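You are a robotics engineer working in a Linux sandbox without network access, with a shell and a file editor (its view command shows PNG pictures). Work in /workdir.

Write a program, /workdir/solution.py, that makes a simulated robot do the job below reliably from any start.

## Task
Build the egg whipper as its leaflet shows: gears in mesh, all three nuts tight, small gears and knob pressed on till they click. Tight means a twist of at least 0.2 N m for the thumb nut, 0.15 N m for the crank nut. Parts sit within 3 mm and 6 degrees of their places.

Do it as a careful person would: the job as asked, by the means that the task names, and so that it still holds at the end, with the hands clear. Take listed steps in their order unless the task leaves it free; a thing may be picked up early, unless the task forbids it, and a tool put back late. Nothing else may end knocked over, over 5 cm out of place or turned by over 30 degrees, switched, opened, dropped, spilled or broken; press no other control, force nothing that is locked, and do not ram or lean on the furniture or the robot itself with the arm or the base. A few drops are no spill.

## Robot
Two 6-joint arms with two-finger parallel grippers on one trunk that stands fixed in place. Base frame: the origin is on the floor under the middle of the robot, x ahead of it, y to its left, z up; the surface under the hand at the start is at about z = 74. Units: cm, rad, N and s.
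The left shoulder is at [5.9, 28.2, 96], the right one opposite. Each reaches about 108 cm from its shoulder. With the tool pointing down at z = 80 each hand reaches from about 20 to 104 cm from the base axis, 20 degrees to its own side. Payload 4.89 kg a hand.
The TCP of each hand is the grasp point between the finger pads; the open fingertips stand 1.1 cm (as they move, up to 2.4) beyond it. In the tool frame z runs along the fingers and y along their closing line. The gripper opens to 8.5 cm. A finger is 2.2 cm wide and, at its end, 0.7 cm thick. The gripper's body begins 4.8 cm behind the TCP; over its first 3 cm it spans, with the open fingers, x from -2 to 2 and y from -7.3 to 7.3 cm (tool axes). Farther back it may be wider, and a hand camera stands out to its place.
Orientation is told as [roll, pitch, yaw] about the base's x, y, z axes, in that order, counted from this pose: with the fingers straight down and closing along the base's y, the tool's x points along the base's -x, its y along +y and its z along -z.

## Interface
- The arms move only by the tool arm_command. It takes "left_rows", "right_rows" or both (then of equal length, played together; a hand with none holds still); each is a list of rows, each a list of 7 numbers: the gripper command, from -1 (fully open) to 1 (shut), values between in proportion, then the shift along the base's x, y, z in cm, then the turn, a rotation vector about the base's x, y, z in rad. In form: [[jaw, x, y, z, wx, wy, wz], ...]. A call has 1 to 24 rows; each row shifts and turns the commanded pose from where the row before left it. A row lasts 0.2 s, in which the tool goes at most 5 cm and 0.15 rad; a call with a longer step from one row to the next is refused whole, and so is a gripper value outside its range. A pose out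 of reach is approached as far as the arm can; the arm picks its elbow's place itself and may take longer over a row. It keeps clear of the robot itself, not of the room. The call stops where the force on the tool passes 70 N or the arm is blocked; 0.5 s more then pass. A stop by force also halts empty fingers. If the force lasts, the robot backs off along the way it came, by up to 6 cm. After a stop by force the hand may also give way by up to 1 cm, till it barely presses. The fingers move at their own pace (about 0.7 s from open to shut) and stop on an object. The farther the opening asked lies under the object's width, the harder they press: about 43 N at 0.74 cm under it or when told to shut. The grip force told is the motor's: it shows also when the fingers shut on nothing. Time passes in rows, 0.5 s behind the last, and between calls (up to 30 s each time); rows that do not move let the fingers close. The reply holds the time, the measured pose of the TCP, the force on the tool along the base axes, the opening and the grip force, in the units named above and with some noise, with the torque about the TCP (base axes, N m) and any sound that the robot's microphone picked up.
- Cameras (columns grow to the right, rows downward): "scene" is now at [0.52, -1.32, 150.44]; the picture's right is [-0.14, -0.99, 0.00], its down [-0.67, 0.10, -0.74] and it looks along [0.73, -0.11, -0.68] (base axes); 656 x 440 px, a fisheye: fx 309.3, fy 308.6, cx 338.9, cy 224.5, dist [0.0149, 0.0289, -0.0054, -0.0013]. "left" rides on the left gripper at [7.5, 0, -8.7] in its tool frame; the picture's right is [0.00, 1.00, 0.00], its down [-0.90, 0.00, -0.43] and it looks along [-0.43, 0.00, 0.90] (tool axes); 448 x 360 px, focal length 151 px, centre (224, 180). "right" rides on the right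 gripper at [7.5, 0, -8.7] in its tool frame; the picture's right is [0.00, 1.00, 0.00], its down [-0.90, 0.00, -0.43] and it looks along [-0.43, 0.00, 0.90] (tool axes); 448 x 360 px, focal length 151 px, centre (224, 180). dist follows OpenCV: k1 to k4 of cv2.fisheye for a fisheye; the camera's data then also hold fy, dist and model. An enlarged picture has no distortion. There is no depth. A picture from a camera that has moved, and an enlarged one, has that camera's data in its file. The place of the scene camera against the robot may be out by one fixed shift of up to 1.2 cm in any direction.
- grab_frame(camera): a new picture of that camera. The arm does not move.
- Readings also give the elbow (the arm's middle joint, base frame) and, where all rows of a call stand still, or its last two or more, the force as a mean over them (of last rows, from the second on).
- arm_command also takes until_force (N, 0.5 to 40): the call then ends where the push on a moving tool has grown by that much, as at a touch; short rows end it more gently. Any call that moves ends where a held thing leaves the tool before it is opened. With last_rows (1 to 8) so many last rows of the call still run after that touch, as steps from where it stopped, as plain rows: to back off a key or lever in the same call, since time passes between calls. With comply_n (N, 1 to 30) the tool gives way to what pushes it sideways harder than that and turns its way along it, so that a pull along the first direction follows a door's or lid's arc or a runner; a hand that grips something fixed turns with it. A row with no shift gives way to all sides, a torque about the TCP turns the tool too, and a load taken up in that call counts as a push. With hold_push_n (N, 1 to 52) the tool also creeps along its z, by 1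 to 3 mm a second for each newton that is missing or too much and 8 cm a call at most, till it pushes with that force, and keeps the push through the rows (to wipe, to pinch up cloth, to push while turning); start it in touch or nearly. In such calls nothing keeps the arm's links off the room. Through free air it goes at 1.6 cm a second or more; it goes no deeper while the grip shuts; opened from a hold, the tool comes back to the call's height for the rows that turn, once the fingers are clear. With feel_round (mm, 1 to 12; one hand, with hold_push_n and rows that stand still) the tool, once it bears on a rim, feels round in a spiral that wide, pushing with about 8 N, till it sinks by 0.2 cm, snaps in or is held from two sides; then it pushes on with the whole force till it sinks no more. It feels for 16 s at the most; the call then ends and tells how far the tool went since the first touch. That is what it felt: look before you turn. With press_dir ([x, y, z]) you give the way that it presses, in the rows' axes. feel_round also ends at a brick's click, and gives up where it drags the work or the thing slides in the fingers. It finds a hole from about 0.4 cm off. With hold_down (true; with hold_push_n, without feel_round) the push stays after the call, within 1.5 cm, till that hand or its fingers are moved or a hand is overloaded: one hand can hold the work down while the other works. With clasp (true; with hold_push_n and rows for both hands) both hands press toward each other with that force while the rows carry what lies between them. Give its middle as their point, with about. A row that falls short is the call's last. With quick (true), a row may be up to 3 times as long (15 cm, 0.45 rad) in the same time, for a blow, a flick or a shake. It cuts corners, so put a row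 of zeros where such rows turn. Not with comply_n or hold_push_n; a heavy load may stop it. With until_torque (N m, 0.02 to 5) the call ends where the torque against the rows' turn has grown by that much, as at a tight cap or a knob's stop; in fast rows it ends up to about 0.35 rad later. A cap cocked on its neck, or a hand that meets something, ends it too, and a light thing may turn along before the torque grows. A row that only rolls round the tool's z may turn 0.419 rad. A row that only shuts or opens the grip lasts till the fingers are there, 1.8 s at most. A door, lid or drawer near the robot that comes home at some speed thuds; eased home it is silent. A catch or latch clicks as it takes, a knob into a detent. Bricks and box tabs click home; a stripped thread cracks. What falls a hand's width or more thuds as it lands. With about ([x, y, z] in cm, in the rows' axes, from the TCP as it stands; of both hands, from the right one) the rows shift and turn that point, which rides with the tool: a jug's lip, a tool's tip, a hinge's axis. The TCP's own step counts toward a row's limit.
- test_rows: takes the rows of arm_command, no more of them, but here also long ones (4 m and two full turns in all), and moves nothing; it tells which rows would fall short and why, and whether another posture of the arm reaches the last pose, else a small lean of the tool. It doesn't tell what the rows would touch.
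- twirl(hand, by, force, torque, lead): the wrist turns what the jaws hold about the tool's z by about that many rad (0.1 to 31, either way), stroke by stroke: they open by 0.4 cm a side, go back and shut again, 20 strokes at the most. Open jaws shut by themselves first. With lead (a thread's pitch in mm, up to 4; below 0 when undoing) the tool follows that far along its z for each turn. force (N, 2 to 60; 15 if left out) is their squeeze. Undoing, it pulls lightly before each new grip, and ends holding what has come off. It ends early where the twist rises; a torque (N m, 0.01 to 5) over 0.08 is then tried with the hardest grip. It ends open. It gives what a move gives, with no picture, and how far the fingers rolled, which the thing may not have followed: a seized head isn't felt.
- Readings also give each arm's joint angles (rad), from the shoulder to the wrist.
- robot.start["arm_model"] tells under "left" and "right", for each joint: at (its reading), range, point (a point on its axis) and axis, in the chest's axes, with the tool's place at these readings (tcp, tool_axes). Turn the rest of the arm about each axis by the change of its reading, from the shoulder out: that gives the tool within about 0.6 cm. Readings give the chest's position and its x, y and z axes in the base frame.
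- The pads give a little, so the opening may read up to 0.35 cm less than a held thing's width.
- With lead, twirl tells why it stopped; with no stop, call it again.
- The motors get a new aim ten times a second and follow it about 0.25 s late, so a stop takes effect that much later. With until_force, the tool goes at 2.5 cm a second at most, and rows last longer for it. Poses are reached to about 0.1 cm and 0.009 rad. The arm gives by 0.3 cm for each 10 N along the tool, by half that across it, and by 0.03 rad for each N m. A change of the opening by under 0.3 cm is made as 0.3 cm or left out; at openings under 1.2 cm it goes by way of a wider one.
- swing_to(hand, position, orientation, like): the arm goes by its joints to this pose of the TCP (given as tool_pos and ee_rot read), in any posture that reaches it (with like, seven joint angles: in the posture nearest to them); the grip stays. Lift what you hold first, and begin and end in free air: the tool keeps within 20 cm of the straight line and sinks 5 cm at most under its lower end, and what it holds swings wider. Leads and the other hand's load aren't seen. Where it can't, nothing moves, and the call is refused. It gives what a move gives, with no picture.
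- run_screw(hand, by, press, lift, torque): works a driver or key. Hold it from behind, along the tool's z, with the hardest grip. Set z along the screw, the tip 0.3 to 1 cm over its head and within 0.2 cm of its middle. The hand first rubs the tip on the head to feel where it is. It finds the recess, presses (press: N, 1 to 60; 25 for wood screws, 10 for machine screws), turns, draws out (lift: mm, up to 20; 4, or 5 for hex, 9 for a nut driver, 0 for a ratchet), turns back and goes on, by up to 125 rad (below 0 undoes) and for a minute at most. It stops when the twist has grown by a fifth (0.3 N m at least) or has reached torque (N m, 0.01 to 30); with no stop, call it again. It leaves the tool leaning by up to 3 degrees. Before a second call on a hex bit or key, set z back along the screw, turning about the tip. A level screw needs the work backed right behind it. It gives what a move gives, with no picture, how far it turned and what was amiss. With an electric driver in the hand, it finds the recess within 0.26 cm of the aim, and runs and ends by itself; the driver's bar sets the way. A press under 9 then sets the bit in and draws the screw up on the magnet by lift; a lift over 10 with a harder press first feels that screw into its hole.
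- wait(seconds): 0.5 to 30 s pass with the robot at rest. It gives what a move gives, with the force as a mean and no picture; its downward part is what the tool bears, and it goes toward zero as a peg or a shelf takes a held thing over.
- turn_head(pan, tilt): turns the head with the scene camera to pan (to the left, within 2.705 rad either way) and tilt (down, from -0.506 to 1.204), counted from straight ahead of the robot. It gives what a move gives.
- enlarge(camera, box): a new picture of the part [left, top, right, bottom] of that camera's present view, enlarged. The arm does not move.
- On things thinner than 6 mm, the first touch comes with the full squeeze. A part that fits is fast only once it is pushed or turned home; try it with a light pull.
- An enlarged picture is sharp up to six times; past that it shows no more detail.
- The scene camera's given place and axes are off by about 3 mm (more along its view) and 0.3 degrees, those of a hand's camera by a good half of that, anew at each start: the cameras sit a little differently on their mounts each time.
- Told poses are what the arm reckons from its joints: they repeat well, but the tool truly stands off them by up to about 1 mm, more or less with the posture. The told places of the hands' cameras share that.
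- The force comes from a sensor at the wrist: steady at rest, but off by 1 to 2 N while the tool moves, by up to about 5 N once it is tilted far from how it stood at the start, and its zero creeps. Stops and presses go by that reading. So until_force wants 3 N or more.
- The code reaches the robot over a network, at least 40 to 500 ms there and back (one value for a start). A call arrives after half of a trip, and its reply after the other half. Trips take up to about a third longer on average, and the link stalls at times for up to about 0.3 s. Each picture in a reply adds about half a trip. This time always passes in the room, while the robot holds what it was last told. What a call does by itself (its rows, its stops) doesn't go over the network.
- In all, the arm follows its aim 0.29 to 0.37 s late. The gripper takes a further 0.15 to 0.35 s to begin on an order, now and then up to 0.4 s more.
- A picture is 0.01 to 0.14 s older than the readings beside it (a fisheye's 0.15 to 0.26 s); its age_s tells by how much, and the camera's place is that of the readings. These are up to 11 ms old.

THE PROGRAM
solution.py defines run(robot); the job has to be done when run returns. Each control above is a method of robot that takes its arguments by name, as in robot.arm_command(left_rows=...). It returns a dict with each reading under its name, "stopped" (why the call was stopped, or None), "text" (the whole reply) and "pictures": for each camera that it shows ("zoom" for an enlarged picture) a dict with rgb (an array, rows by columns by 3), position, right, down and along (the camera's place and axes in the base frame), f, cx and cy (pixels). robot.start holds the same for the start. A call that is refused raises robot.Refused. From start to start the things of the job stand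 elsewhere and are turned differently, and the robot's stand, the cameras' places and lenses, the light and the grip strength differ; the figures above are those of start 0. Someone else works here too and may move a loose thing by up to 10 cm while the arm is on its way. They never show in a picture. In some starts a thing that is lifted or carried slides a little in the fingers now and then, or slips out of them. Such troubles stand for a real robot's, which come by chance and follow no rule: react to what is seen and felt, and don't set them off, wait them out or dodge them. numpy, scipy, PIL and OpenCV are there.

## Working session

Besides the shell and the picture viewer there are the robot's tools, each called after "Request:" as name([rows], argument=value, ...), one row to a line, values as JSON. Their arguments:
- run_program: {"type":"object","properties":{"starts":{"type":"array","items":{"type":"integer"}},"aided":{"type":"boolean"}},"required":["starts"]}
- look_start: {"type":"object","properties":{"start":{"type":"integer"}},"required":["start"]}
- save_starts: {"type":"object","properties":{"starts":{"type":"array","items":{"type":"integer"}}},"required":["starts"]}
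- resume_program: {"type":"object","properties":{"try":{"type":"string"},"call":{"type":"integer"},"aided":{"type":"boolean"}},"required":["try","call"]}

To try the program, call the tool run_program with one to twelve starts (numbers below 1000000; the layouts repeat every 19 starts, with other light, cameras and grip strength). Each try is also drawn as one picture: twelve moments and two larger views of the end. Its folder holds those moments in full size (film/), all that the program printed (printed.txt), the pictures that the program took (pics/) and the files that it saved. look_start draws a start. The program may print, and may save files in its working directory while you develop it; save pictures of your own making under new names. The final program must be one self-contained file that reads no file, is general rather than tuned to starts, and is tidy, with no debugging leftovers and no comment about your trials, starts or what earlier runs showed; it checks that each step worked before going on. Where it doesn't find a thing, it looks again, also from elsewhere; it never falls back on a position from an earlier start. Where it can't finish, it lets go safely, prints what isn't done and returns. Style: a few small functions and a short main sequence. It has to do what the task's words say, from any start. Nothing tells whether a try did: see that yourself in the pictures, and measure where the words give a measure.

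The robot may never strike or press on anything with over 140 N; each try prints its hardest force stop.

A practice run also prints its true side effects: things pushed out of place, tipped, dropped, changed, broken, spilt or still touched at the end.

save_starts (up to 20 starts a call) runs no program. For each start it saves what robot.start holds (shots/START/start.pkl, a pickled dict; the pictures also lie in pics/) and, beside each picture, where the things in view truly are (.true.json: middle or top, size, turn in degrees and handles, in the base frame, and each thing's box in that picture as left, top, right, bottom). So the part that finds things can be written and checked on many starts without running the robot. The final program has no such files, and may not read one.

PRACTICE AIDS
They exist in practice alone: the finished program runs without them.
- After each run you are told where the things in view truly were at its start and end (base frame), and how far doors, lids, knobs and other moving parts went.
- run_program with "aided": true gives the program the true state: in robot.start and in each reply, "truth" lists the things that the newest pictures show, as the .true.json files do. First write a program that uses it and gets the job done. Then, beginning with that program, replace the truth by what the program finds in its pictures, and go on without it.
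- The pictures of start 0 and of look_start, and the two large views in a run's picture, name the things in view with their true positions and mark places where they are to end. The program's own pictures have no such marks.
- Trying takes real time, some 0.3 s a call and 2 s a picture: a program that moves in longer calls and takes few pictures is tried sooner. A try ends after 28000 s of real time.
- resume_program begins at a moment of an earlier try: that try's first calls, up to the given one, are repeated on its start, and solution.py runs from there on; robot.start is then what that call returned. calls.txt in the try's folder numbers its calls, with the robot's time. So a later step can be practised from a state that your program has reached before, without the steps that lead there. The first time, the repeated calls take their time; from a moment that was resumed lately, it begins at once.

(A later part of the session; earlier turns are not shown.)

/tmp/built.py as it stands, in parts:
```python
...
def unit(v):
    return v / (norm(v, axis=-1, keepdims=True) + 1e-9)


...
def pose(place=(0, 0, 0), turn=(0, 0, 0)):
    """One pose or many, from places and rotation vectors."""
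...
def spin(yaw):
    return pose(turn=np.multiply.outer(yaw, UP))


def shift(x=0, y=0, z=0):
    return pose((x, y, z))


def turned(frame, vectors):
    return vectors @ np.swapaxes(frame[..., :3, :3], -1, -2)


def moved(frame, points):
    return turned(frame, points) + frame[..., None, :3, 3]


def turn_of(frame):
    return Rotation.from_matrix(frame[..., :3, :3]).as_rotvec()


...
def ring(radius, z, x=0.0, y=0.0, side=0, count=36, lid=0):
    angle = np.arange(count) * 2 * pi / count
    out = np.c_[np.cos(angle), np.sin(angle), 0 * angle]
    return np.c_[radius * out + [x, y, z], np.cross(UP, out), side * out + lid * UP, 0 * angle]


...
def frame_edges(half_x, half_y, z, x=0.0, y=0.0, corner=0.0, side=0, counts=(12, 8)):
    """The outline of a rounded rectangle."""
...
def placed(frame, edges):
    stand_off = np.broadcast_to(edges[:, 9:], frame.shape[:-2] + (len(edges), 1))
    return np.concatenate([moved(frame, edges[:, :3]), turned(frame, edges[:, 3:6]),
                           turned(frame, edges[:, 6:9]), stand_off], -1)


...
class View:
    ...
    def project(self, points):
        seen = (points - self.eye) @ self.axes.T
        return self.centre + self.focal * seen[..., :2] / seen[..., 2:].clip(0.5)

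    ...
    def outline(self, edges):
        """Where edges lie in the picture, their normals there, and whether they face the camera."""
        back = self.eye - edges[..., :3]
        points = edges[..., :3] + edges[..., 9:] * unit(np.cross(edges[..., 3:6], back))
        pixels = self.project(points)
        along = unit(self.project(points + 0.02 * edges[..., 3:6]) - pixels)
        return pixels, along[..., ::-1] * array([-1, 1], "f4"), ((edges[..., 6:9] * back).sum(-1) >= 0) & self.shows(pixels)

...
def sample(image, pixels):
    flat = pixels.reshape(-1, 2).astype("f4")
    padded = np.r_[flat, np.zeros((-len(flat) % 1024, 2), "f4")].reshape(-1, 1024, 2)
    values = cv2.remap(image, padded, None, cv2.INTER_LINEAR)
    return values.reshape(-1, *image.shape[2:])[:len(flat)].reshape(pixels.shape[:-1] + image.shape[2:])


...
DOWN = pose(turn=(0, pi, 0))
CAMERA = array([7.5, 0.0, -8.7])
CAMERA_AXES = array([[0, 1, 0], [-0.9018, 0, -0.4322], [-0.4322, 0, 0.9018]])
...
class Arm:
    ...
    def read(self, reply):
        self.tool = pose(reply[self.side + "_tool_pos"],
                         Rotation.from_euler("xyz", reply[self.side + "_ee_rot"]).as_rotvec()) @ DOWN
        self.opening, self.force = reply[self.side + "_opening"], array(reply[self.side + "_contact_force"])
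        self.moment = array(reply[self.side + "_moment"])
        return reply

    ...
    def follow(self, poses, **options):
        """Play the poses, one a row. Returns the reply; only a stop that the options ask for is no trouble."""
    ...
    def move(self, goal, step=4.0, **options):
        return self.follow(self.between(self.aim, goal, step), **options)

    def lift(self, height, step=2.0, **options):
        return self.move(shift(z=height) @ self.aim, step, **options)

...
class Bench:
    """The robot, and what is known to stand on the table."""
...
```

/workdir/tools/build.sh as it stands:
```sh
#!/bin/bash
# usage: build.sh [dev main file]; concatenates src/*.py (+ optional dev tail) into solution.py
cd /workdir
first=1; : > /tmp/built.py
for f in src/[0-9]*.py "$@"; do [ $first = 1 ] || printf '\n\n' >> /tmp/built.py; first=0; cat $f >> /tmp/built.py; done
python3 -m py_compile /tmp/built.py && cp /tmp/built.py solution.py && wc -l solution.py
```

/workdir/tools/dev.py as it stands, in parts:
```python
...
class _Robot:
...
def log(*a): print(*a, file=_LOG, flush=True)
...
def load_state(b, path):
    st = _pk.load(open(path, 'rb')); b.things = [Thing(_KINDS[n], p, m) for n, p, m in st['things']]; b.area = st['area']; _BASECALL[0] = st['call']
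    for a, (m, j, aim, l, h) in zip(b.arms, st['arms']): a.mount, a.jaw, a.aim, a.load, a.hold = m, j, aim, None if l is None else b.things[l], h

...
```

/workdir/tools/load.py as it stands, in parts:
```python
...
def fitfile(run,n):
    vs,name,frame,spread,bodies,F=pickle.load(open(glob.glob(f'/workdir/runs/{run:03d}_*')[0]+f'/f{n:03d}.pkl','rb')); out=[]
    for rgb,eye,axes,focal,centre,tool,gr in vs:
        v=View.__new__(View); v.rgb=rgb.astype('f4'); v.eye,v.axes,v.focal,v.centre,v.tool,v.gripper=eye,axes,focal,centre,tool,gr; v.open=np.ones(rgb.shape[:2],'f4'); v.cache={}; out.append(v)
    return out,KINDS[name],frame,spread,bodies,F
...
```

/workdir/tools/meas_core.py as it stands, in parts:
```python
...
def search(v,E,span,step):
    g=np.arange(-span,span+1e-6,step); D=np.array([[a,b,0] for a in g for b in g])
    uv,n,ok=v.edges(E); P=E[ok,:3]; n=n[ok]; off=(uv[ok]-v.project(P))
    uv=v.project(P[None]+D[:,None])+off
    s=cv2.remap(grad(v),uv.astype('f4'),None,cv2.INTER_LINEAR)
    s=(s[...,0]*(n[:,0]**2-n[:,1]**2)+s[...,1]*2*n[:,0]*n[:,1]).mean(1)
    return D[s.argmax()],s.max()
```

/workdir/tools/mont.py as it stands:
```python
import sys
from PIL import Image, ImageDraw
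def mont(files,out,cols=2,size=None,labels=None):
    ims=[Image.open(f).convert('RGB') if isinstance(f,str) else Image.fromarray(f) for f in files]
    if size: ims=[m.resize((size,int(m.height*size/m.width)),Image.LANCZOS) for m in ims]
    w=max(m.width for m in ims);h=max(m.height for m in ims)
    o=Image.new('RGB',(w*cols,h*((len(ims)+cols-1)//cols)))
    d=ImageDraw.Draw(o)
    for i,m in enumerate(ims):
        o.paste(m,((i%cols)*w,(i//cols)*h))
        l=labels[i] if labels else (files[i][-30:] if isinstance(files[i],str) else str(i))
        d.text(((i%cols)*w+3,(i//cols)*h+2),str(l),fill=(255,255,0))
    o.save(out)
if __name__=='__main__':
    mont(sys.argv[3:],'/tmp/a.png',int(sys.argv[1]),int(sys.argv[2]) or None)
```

```bash
cd /workdir && cat runs/011_start0/log.txt
```

```text
move       t=67.70 goal [ 0.12 -0.05 -0.22] [ 3.99  -0.277  3.   ]  aim [ 0.12 -0.05 -0.22] [ 3.99  -0.277  3.   ]
 wait      t=68.20 goal [ 0.1  -0.05 -0.2 ] [ 3.85  -2.276  0.996]  aim [ 0.1  -0.05 -0.2 ] [ 3.85  -2.276  0.996]
 wait      t=68.70 goal [ 0.1  -0.05 -0.2 ] [ 3.85  -2.276  0.996]  aim [ 0.1  -0.05 -0.2 ] [ 3.85  -2.276  0.996]
 wait      t=69.20 goal [ 0.1  -0.05 -0.2 ] [ 3.85  -2.276  0.996]  aim [ 0.1  -0.05 -0.2 ] [ 3.85  -2.276  0.996]
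down       t=73.20 goal [ 0.11 -0.04 -0.19] [ 3.99  -0.281  1.   ]  aim [ 0.11 -0.04 -0.19] [ 3.99  -0.281  1.   ]
 wait      t=73.70 goal [ 0.12 -0.04 -0.17] [ 3.85  -2.276  0.996]  aim [ 0.12 -0.04 -0.17] [ 3.85  -2.276  0.996]
 wait      t=74.20 goal [ 0.12 -0.04 -0.18] [ 3.85  -2.276  0.996]  aim [ 0.12 -0.04 -0.18] [ 3.85  -2.276  0.996]
fix        t=76.90 goal [-0.06  0.    0.07] [-5.058 -0.646  1.002]  aim [ 0.06  -0.041 -0.11 ] [-1.207 -2.918  2.005]
 wait      t=77.40 goal [-0.06 -0.01  0.07] [-5.058 -0.646  1.002]  aim [ 0.06  -0.051 -0.11 ] [-1.207 -2.918  2.005]
fix        t=79.50 goal [ 0.05 -0.02  0.01] [4.482 6.702 1.014]  aim [ 0.109 -0.07  -0.1  ] [3.281 3.77  3.003]
 wait      t=80.00 goal [ 0.05 -0.02  0.01] [4.482 6.702 1.014]  aim [ 0.109 -0.07  -0.1  ] [3.281 3.77  3.003]
down       t=83.60 goal [ 0.02 -0.03 -0.02] [4.622 8.697 1.018]  aim [ 0.079 -0.08  -0.13 ] [3.423 5.765 3.008]
 wait      t=84.10 goal [ 0.03 -0.02  0.  ] [4.482 6.702 1.014]  aim [ 0.089 -0.07  -0.11 ] [3.281 3.77  3.003]
move       t=88.70 goal [ 0.17 -0.06 -0.08] [1.927 2.299 5.   ]  aim [ 0.17 -0.06 -0.08] [1.927 2.299 5.   ]
 wait      t=89.20 goal [ 0.17 -0.06 -0.07] [ 1.935  2.293 -2.   ]  aim [ 0.17 -0.06 -0.07] [ 1.935  2.293 -2.   ]
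 wait      t=89.70 goal [ 0.17 -0.06 -0.08] [ 1.935  2.293 -2.   ]  aim [ 0.17 -0.06 -0.08] [ 1.935  2.293 -2.   ]
 wait      t=90.20 goal [ 0.17 -0.06 -0.08] [ 1.935  2.293 -2.   ]  aim [ 0.17 -0.06 -0.08] [ 1.935  2.293 -2.   ]
down       t=94.20 goal [ 0.18  0.   -0.01] [ 1.935  2.293 -2.   ]  aim [ 0.18  0.   -0.01] [ 1.935  2.293 -2.   ]
 wait      t=94.70 goal [0.18 0.   0.  ] [ 1.935  2.293 -2.   ]  aim [0.18 0.   0.  ] [ 1.935  2.293 -2.   ]
 wait      t=95.20 goal [0.18 0.   0.  ] [ 1.935  2.293 -2.   ]  aim [0.18 0.   0.  ] [ 1.935  2.293 -2.   ]
fix        t=97.90 goal [-0.01 -0.02 -0.05] [ 1.935  2.293 -2.   ]  aim [ 0.17 -0.02 -0.05] [ 3.87   4.585 -4.   ]
 wait      t=98.40 goal [-0.01 -0.02 -0.04] [ 1.935  2.293 -2.   ]  aim [ 0.17 -0.02 -0.04] [ 3.87   4.585 -4.   ]
fix        t=100.40 goal [-0.02 -0.02 -0.03] [-6.025 -4.087  6.993]  aim [ 0.15  -0.039 -0.069] [-2.163  0.5    2.987]
 wait      t=100.90 goal [-0.02 -0.02 -0.03] [-6.025 -4.087  6.993]  aim [ 0.15  -0.039 -0.069] [-2.163  0.5    2.987]
down       t=104.60 goal [ 0.   -0.01  0.03] [-6.025 -4.087  6.993]  aim [ 0.17  -0.029 -0.009] [-2.163  0.5    2.987]
 wait      t=105.10 goal [ 0.   -0.01  0.04] [-6.025 -4.087  6.993]  aim [ 0.17  -0.029  0.001] [-2.163  0.5    2.987]
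move       t=108.10 goal [ 0.19 -0.01 -0.04] [ 2.232 -0.139  3.001]  aim [ 0.19 -0.01 -0.04] [ 2.232 -0.139  3.001]
 wait      t=108.60 goal [ 0.2  -0.01 -0.02] [1.842 0.78  1.   ]  aim [ 0.2  -0.01 -0.02] [1.842 0.78  1.   ]
 wait      t=109.10 goal [ 0.2  -0.01 -0.02] [1.842 0.78  1.   ]  aim [ 0.2  -0.01 -0.02] [1.842 0.78  1.   ]
 wait      t=109.60 goal [ 0.2  -0.01 -0.02] [1.842 0.78  1.   ]  aim [ 0.2  -0.01 -0.02] [1.842 0.78  1.   ]
down       t=113.60 goal [ 0.21 -0.04  0.02] [1.842 0.78  1.   ]  aim [ 0.21 -0.04  0.02] [1.842 0.78  1.   ]
 wait      t=114.10 goal [ 0.21 -0.04  0.02] [1.842 0.78  1.   ]  aim [ 0.21 -0.04  0.02] [1.842 0.78  1.   ]
 wait      t=114.60 goal [ 0.21 -0.04  0.02] [1.842 0.78  1.   ]  aim [ 0.21 -0.04  0.02] [1.842 0.78  1.   ]
fix        t=117.30 goal [0.   0.07 0.01] [1.842 0.78  1.   ]  aim [0.21 0.03 0.03] [3.683 1.56  2.   ]
 wait      t=117.80 goal [-0.01  0.06  0.01] [1.842 0.78  1.   ]  aim [0.2  0.02 0.03] [3.683 1.56  2.   ]
fix        t=119.80 goal [-0.01  0.    0.01] [1.842 0.78  1.   ]  aim [0.19 0.02 0.04] [5.525 2.339 3.   ]
 wait      t=120.30 goal [-0.01  0.    0.01] [1.842 0.78  1.   ]  aim [0.19 0.02 0.04] [5.525 2.339 3.   ]
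down       t=124.00 goal [0.01 0.   0.02] [1.842 0.78  1.   ]  aim [0.21 0.02 0.05] [5.525 2.339 3.   ]
 wait      t=124.50 goal [ 0.01 -0.01  0.04] [1.842 0.78  1.   ]  aim [0.21 0.01 0.07] [5.525 2.339 3.   ]
  #46 arm_c {'until_force': 3} z=80.00 F=[0.3 0.4 0.6] M=[-0.09  0.   -0.03] open=0.00 stopped in row 3 (right hand): the force on the tool changed by as much as was asked; the commanded pose now lies on the row's line, as far along as the tool go 
touch 0 0 3.6099999999999994 [0.3 0.4 0.6]
  #49 arm_c {'until_force': 3} z=78.18 F=[0.2 0.1 0.2] M=[-0.02  0.03 -0.03] open=0.00 stopped in row 20 (right hand): the force on the tool changed by as much as was asked; the commanded pose now lies on the row's line, as far along as the tool g 
touch 0 6.8 1.7900000000000063 [0.2 0.1 0.2]
  #52 arm_c {'until_force': 3} z=78.76 F=[0.4 0.3 0.4] M=[-0.03  0.04 -0.01] open=0.00 stopped in row 15 (right hand): the force on the tool changed by as much as was asked; the commanded pose now lies on the row's line, as far along as the tool g 
touch 0 5.8 2.3700000000000045 [0.4 0.3 0.4]
```

```bash
cd /workdir && cat > /tmp/a.py <<'EOF'
exec(open('/workdir/tools/load.py').read())
import re
np.set_printoptions(precision=3)
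txt=open('runs/010_start0/full.txt').read(); calls=re.split(r'^#(?=\d+ )',txt,flags=re.M)[1:]
files=sorted(f for f in glob.glob('runs/010_start0/pics/*zoom.json'))
print(len(files),sum('enlarge' in c[:14] for c in calls)); k=0
last=None
for c in calls:
    n=int(c.split()[0])
    if 'enlarge' in c[:14]:
        p=json.load(open(files[k])); k+=1
        side=min(('left','right'),key=lambda s:norm(last[s][:3,3]-p['position'])); T=last[side]
        d=moved(inv(T),array([p['position']]))[0]
        A=array([p['right'],p['down'],p['along']])@T[:3,:3]
        if norm(d)<20: print(n,side[0],d,'world',T[:3,:3]@(d-[7.46,0,-8.66]),Rotation.from_matrix(A.T@CAMERA_AXES).as_rotvec()*1000,p['age_s'],'lastmove',unit(mv))
    elif 'left_tool_pos' in c:
        g=lambda key: eval(re.search(key+r': (\[.*?\])',c).group(1))
        new={s:pose(g(s+'_tool_pos'),Rotation.from_euler('xyz',g(s+'_ee_rot')).as_rotvec())@DOWN for s in('left','right')}
        if last: mv=sum((new[s]-last[s])[:3,3] for s in new)
        else: mv=np.zeros(3)
        last=new
s=pickle.load(open('shots/0/start.pkl','rb'))
for side in('left','right'):
    T=pose(s[side+'_tool_pos'],Rotation.from_euler('xyz',s[side+'_ee_rot']).as_rotvec())@DOWN; p=s['pictures'][side]
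    A=array([p['right'],p['down'],p['along']])@T[:3,:3]
    print(side,moved(inv(T),array([p['position']]))[0],Rotation.from_matrix(A.T@CAMERA_AXES).as_rotvec()*1000)
EOF
python3 /tmp/a.py
```

```text
34 33
30 r [ 7.602  0.081 -8.613] world [ 0.128  0.099 -0.054] [-4.211  1.104  0.37 ] 0.019 lastmove [0. 0. 0.]
32 r [ 1.164 -5.819 -7.543] world [-8.273 -2.442 -0.596] [  -3.108   -9.602 -113.36 ] 0.019 lastmove [0.928 0.367 0.069]
37 r [ 7.51   0.014 -9.14 ] world [0.072 0.014 0.477] [ 0.82   2.792 -0.551] 0.039 lastmove [0.027 0.003 1.   ]
41 r [ 7.489 -0.123 -8.666] world [ 0.121 -0.031  0.019] [ 1.079  3.108 -0.447] 0.038 lastmove [-0.326  0.911 -0.253]
43 r [ 0.212 -7.168 -9.649] world [7.14  7.122 1.784] [1.105 1.318 0.042] 0.018 lastmove [-0.688 -0.704 -0.175]
50 r [  7.577  -1.291 -18.163] world [ 0.171 -0.12   9.589] [-4.037  1.416 -0.822] 0.035 lastmove [ 0.002 -0.002  1.   ]
52 r [ 7.509 -0.06  -8.642] world [ 0.061 -0.05  -0.011] [1.306 1.91  0.363] 0.031 lastmove [ 0.002 -0.002  1.   ]
56 l [ 7.572 -0.029 -8.719] world [-0.117 -0.018  0.053] [ 1.446 -1.888  0.297] 0.016 lastmove [ 0.39  -0.684 -0.616]
58 l [-2.401  5.288 -7.376] world [10.294  4.424 -1.143] [-27.272  -5.992  -4.551] 0.046 lastmove [-0.907 -0.408  0.104]
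63 l [ 7.531 -0.14  -8.98 ] world [-0.098 -0.103  0.327] [-6.483 -1.671  0.898] 0.03 lastmove [0.007 0.    1.   ]
65 l [-13.422   3.597   4.974] world [ -8.484  19.544 -13.452] [ 120.416   54.066 1885.695] 0.03 lastmove [-0.073 -0.639  0.766]
66 l [ 7.516 -0.034 -8.648] world [ 0.046 -0.046 -0.012] [0.92  3.544 0.021] 0.018 lastmove [-0.073 -0.639  0.766]
68 l [ -0.78    7.92  -10.441] world [-9.66   6.097  1.822] [0.91  1.495 0.124] 0.025 lastmove [ 0.833 -0.53  -0.159]
74 l [ 7.608  0.212 -7.374] world [-0.178 -0.195 -1.285] [12.27  -1.482  5.557] 0.045 lastmove [-0.003  0.003  1.   ]
78 r [ 7.409 -0.065 -8.548] world [ 0.054 -0.062 -0.112] [-0.678  0.117 -1.372] 0.026 lastmove [ 0.891  0.207 -0.405]
80 r [-0.073  0.849 -9.662] world [7.469 1.361 0.911] [ 1.982 -6.507 -0.527] 0.03 lastmove [-0.972 -0.196 -0.131]
85 r [ 7.452 -0.089 -8.556] world [ 0.012 -0.089 -0.104] [-0.441 -0.359 -0.481] 0.037 lastmove [ 0.    -0.003  1.   ]
88 r [ 7.441 -0.049 -8.637] world [ 0.047 -0.022 -0.023] [-0.025  0.864  0.383] 0.041 lastmove [-0.563  0.803  0.195]
90 r [  0.138  -0.031 -10.539] world [5.261 5.133 1.769] [-5.274  3.812  9.712] 0.015 lastmove [-0.692 -0.683 -0.235]
97 r [  7.501  -0.358 -12.257] world [ 0.215 -0.195  3.603] [-8.485  0.127 -0.146] 0.035 lastmove [ 0.005 -0.023  1.   ]
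100 r [ 7.474 -0.044 -8.625] world [ 0.018 -0.042 -0.035] [0.718 0.029 0.012] 0.017 lastmove [ 0.532 -0.84  -0.105]
102 r [-0.875  0.608 -9.686] world [5.49 6.3  1.03] [ 9.67  -2.164 53.207] 0.041 lastmove [-0.691 -0.711 -0.129]
107 r [ 7.443 -0.043 -8.535] world [ 0.042 -0.018 -0.125] [ 1.28   1.775 -0.414] 0.034 lastmove [-0.01  0.    1.  ]
110 r [ 7.426  0.016 -8.685] world [ 0.037 -0.003  0.025] [-2.968  0.72  -0.666] 0.016 lastmove [-0.176  0.928  0.328]
112 r [ -0.055  -0.417 -12.423] world [ 6.229 -4.197  3.795] [-3.093  0.438 -8.083] 0.046 lastmove [-0.743  0.495 -0.451]
119 r [  7.124   0.044 -12.441] world [ 0.309 -0.023  3.783] [-2.887 13.408 -0.371] 0.046 lastmove [0.008 0.003 1.   ]
left [ 7.52 -0.03 -8.67] [-0.259 -0.    -0.232]
right [ 7.423 -0.01  -8.675] [-1.286  0.792 -1.075]
```

```bash
cd /workdir && cat > /tmp/a.py <<'EOF'
exec(open('/workdir/tools/load.py').read())
np.set_printoptions(precision=3)
for n in range(8):
  s=pickle.load(open(f'shots/{n}/start.pkl','rb')); o=[]
  for side in('left','right'):
    T=pose(s[side+'_tool_pos'],Rotation.from_euler('xyz',s[side+'_ee_rot']).as_rotvec())@DOWN; p=s['pictures'][side]
    A=array([p['right'],p['down'],p['along']])@T[:3,:3]
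    o+=[moved(inv(T),array([p['position']]))[0],Rotation.from_matrix(A.T@CAMERA_AXES).as_rotvec()*1000]
  print(*o)
print(s.keys(), s['left_tool_pos'], s['pictures']['left']['position'], s['pictures']['left']['right'])
EOF
python3 /tmp/a.py
cat > tools/m3.py <<'EOF'
def run(robot):
    bench=Bench(_Robot(robot))
    load_state(bench,'/workdir/runs/009_start0/state_cal.pkl')
    base=bench.base; arm=bench.arms[1]; R=bench.robot
    def cam(tag):
        out=R.enlarge(camera='right',box=[200,160,248,200]); p=out['pictures']['zoom']; T=arm.tool
        A=array([p['right'],p['down'],p['along']])@T[:3,:3]
        log(tag,'tool-aim',(T-arm.aim)[:3,3],turn_of(T@inv(arm.aim))*1000,'cam',moved(inv(T),array([p['position']]))[0],Rotation.from_matrix(A.T@CAMERA_AXES).as_rotvec()*1000, 'camw', array(p['position'])-moved(arm.aim,CAMERA[None])[0])
        return out
    for yaw,dx in ((1.5,0),(-0.7,5),(0.4,-4)):
        goal=shift(50+dx,-5,100)@spin(yaw)@DOWN
        arm.move(goal); out=cam('move '); cam('again')
        arm.read(R._r.wait(seconds=0.5)); cam('wait '); 
        arm.follow([arm.aim]); cam('still')
        for k in range(3): arm.lift(-1,.5); cam('down ')
    log([k for k in out])
EOF
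tools/build.sh tools/dev.py tools/m3.py
```

```text
[ 7.52 -0.03 -8.67] [-0.259 -0.    -0.232] [ 7.423 -0.01  -8.675] [-1.286  0.792 -1.075]
[ 7.577 -0.015 -8.615] [ 1.047  2.427 -1.49 ] [ 7.443 -0.123 -8.635] [ 1.475  3.701 -0.699]
[ 7.56 -0.01 -8.68] [-0.411  1.475 -1.2  ] [ 7.53  -0.095 -8.66 ] [-0.805  2.102 -0.707]
[ 7.533 -0.06  -8.685] [ 0.588  2.894 -0.34 ] [ 7.437 -0.025 -8.675] [ 1.194  1.219 -0.994]
[ 7.49  0.03 -8.65] [ 0.672  0.851 -1.588] [ 7.62  0.02 -8.62] [ 0.672  0.851 -1.588]
[ 7.46 -0.02 -8.68] [ 0.135  2.773 -0.592] [ 7.503  0.1   -8.665] [-0.047  4.64  -0.283]
[ 7.5   -0.017 -8.66 ] [1.739 3.847 0.168] [ 7.47   0.044 -8.64 ] [ 0.404  3.982 -1.   ]
[ 7.55  0.06 -8.66] [ 0.682  1.969 -0.479] [ 7.59 -0.06 -8.65] [ 0.864  2.102 -1.283]
dict_keys(['stopped', 'text', 'time', 'left_tool_pos', 'left_ee_rot', 'left_contact_force', 'left_moment', 'left_opening', 'left_gripper_force', 'left_joint angles', 'left_elbow', 'right_tool_pos', 'right_ee_rot', 'right_contact_force', 'right_moment', 'right_opening', 'right_gripper_force', 'right_joint angles', 'right_elbow', 'chest position', 'chest axes', 'head pan, tilt', 'pictures', 'arm_model']) [64.11, 21.0, 101.13] [ 56.56  21.06 109.79] [-0.001  1.    -0.001]
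1047 solution.py
```

Request:
resume_program(try="runs/009_start0", call=27)

```text
start 0: the program ran to its end; ended at 98 s after 39 calls; force stops 0; side effects: none; picture: runs/012_start0/film.png
truly, at the start (base frame, cm): whipper base middle [50.4, -4.7, 81.2], turned 104.0 degrees; whipper bowl middle [57.3, -26.9, 77.8], turned -71.0 degrees; gear deck middle [47.9, 19.6, 76.2], turned -4.0 degrees; bridge plate middle [70.0, 17.7, 75.8], turned -100.0 degrees; beater middle [85.7, -41.4, 78.2], turned 165.0 degrees; beater middle [63.9, -39.7, 78.2], turned 174.0 degrees; large gear middle [71.4, -10.2, 78.5], turned 31.0 degrees; spacer sleeve middle [60.8, 35.2, 75.3], turned -49.0 degrees; spacer sleeve middle [45.0, 30.0, 75.3], turned -47.0 degrees; crank arm middle [71.3, 0.9, 75.2], turned -61.0 degrees; funnel middle [95.5, -29.4, 77.3], turned -68.0 degrees; yolk strainer middle [82.7, -34.4, 74.9], turned 80.0 degrees; small gear middle [38.3, -26.9, 74.8], turned -76.0 degrees; small gear middle [42.5, -35.1, 74.8], turned 21.0 degrees; thumb nut middle [79.0, 27.4, 74.8], turned -52.0 degrees; thumb nut middle [42.3, 40.8, 74.8], turned 52.0 degrees
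truly, at the end (base frame, cm): whipper base middle [50.4, -4.7, 81.2], turned 104.0 degrees; whipper bowl middle [57.3, -26.9, 77.8], turned -71.0 degrees; gear deck middle [47.9, 19.6, 76.2], turned -4.0 degrees; bridge plate middle [70.0, 17.7, 75.8], turned -100.0 degrees; beater middle [85.7, -41.4, 78.2], turned 165.0 degrees; beater middle [63.9, -39.7, 78.2], turned 174.0 degrees; large gear middle [71.4, -10.2, 78.5], turned 31.0 degrees; spacer sleeve middle [60.8, 35.2, 75.3], turned -49.0 degrees; spacer sleeve middle [45.0, 30.0, 75.3], turned -47.0 degrees; crank arm middle [71.3, 0.9, 75.2], turned -61.0 degrees; yolk strainer middle [82.7, -34.4, 74.9], turned 80.0 degrees; small gear middle [38.3, -26.9, 74.8], turned -76.0 degrees; small gear middle [42.5, -35.1, 74.8], turned 21.0 degrees; thumb nut middle [79.0, 27.4, 74.8], turned -52.0 degrees; thumb nut middle [42.3, 40.8, 74.8], turned 52.0 degrees; crank knob middle [55.4, 35.0, 75.2], turned 147.0 degrees
```

```bash
cd /workdir && cat runs/012_start0/log.txt
```

```text
move  tool-aim [ 0.09 -0.08 -0.16] [ 3.854 -2.268  4.996] cam [ 7.477 -0.081 -8.67 ] [0.911 1.331 3.255] camw [ 0.191 -0.099 -0.22 ]
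again tool-aim [ 0.09 -0.08 -0.16] [ 3.854 -2.268  4.996] cam [ 7.478 -0.071 -8.67 ] [1.042 1.417 4.289] camw [ 0.181 -0.099 -0.22 ]
wait  tool-aim [ 0.1  -0.08 -0.16] [ 3.85  -2.276  0.996] cam [ 7.469 -0.091 -8.67 ] [1.01  1.408 0.648] camw [ 0.181 -0.089 -0.22 ]
still tool-aim [ 0.1  -0.08 -0.16] [ 3.85  -2.276  0.996] cam [ 7.469 -0.091 -8.67 ] [1.01  1.43  0.598] camw [ 0.181 -0.089 -0.22 ]
down  tool-aim [ 0.08 -0.09 -0.16] [ 3.85  -2.276  0.996] cam [ 7.509 -0.084 -8.68 ] [0.81  1.818 0.442] camw [ 0.151 -0.139 -0.21 ]
down  tool-aim [ 0.07 -0.08 -0.16] [ 3.99  -0.281  1.   ] cam [ 7.486 -0.105 -8.67 ] [2.68  1.532 0.255] camw [ 0.181 -0.109 -0.22 ]
down  tool-aim [ 0.13 -0.06 -0.09] [ 3.85  -2.276  0.996] cam [ 7.529 -0.085 -8.65 ] [1.098 1.898 0.343] camw [ 0.201 -0.129 -0.17 ]
move  tool-aim [ 0.05 -0.06 -0.11] [4.105 1.775 1.996] cam [ 7.435  0.048 -8.64 ] [-1.672  0.101 -0.471] camw [ 0.136 -0.112 -0.14 ]
again tool-aim [ 0.05 -0.06 -0.11] [4.105 1.775 1.996] cam [ 7.443  0.042 -8.64 ] [-1.979 -0.02  -1.258] camw [ 0.126 -0.112 -0.14 ]
wait  tool-aim [ 0.05 -0.05 -0.09] [4.103 1.779 3.996] cam [ 7.444  0.042 -8.63 ] [-2.063 -0.189  0.244] camw [ 0.116 -0.112 -0.13 ]
still tool-aim [ 0.05 -0.05 -0.09] [4.103 1.779 3.996] cam [ 7.436  0.049 -8.63 ] [-2.097 -0.16   0.228] camw [ 0.126 -0.112 -0.13 ]
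down  tool-aim [ 0.05 -0.06 -0.08] [4.103 1.779 3.996] cam [ 7.442  0.071 -8.65 ] [-1.706 -0.13   0.275] camw [ 0.136 -0.102 -0.1  ]
down  tool-aim [ 0.06 -0.05 -0.08] [4.103 1.779 3.996] cam [ 7.435  0.063 -8.67 ] [-1.798  0.081  0.261] camw [ 0.146 -0.102 -0.08 ]
down  tool-aim [ 0.09 -0.02 -0.07] [4.103 1.779 3.996] cam [ 7.439  0.021 -8.64 ] [-2.06  -0.178  0.445] camw [ 0.146 -0.102 -0.1  ]
move  tool-aim [ 0.05 -0.07 -0.03] [2.9   3.404 2.996] cam [ 7.427 -0.057 -8.675] [0.336 0.634 0.443] camw [ 0.178 -0.139 -0.04 ]
again tool-aim [ 0.05 -0.07 -0.03] [2.9   3.404 2.996] cam [ 7.414 -0.052 -8.675] [0.328 1.162 1.236] camw [ 0.188 -0.129 -0.04 ]
wait  tool-aim [ 0.06 -0.07 -0.04] [2.124 5.243 0.992] cam [ 7.427 -0.057 -8.661] [ 0.418 -0.771 -0.427] camw [ 0.198 -0.119 -0.05 ]
still tool-aim [ 0.06 -0.07 -0.04] [2.124 5.243 0.992] cam [ 7.427 -0.057 -8.661] [ 0.416 -0.842 -0.377] camw [ 0.198 -0.119 -0.05 ]
down  tool-aim [ 0.06 -0.07 -0.02] [2.124 5.243 0.992] cam [ 7.432 -0.044 -8.651] [ 0.128 -0.454 -0.421] camw [ 0.188 -0.109 -0.04 ]
down  tool-aim [ 0.06 -0.07  0.03] [2.124 5.243 0.992] cam [ 7.458 -0.055 -8.661] [ 0.271 -0.44  -0.049] camw [ 0.168 -0.129  0.02 ]
down  tool-aim [ 0.1  -0.07  0.  ] [2.124 5.243 0.992] cam [ 7.456 -0.023 -8.66 ] [ 0.113 -0.347 -0.171] camw [ 0.198 -0.099 -0.01 ]
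['stopped', 'text', '9.00 times; it has an f, cx and cy of its own', 'pictures']
```

```bash
cd /workdir && cat > /tmp/a.py <<'EOF'
exec(open('/workdir/tools/load.py').read())
from scipy.optimize import minimize
views=[]
for n,m in ((1,([0.137,-0.021,-0.223],[0,.001,0])),(2,([0.158,-0.023,-0.155],[0.002,0.001,0]))):
    vs,k,fr,sp,b,F=fitfile(9,n)
    for v in vs:
        M=v.tool@pose(CAMERA+m[0],m[1])@pose(-CAMERA)@inv(v.tool); v.eye=moved(M,v.eye[None])[0]; v.axes=turned(M,v.axes)
    views.append(vs)
ims=[]
for vs,F in zip(views,(shift(49.846,-4.807,74)@spin(1.8076),shift(49.927,-4.753,74)@spin(1.8093))):
  for v in vs[:2]:
    im=cv2.resize(v.rgb.astype('u1'),None,fx=3,fy=3,interpolation=cv2.INTER_CUBIC)
    c=(v.project(moved(F,array([[0,0,3.]])))[0]*3).astype(int); ims.append(im[max(c[1]-400,0):c[1]+400,max(c[0]-450,0):c[0]+450])
mont(ims[:2],'/tmp/a.png',2,700)
def strength(vs,F,E):
    tot=[]
    for v in vs:
        uv,n,ok=v.outline(placed(F,E)); uv,n=uv[ok],n[ok]
        tot+=list(np.minimum(norm(sample(v.rgb,uv+.7*n)-sample(v.rgb,uv-.7*n),axis=1),30))
    return np.mean(tot)
Fs=(shift(49.846,-4.807,74)@spin(1.8076),shift(49.927,-4.753,74)@spin(1.8093))
def scan(name,make,A,B):
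    S=array([[sum(strength(vs,F,make(a,b)) for vs,F in zip(views,Fs)) for a in A] for b in B])
    i,j=np.unravel_index(S.argmax(),S.shape); print(name,'best',A[j].round(2),B[i].round(2),S.max().round(1))
    return cv2.resize(cv2.applyColorMap((255*(S-S.min())/np.ptp(S)).astype('u1'),cv2.COLORMAP_JET),(400,400),interpolation=cv2.INTER_NEAREST)
o=[scan('slab',lambda a,z:frame_edges(10.5+a,7.2+a,z,corner=3+a),np.arange(-.6,.4,.025),np.arange(0,2.5,.0625)),
 scan('ring',lambda a,z:ring(a,z),np.arange(5.3,6.3,.025),np.arange(1,3.5,.0625)),
 scan('label',lambda a,z:frame_edges(3,.6,z,y=a),np.arange(-8.3,-7.3,.025),np.arange(0,2.5,.0625))]
cv2.imwrite('/tmp/b.png',np.hstack(o))
EOF
python3 /tmp/a.py
```

```text
slab best 0.0 1.25 50.0
ring best 6.05 2.31 40.2
label best -7.82 1.38 51.6
```

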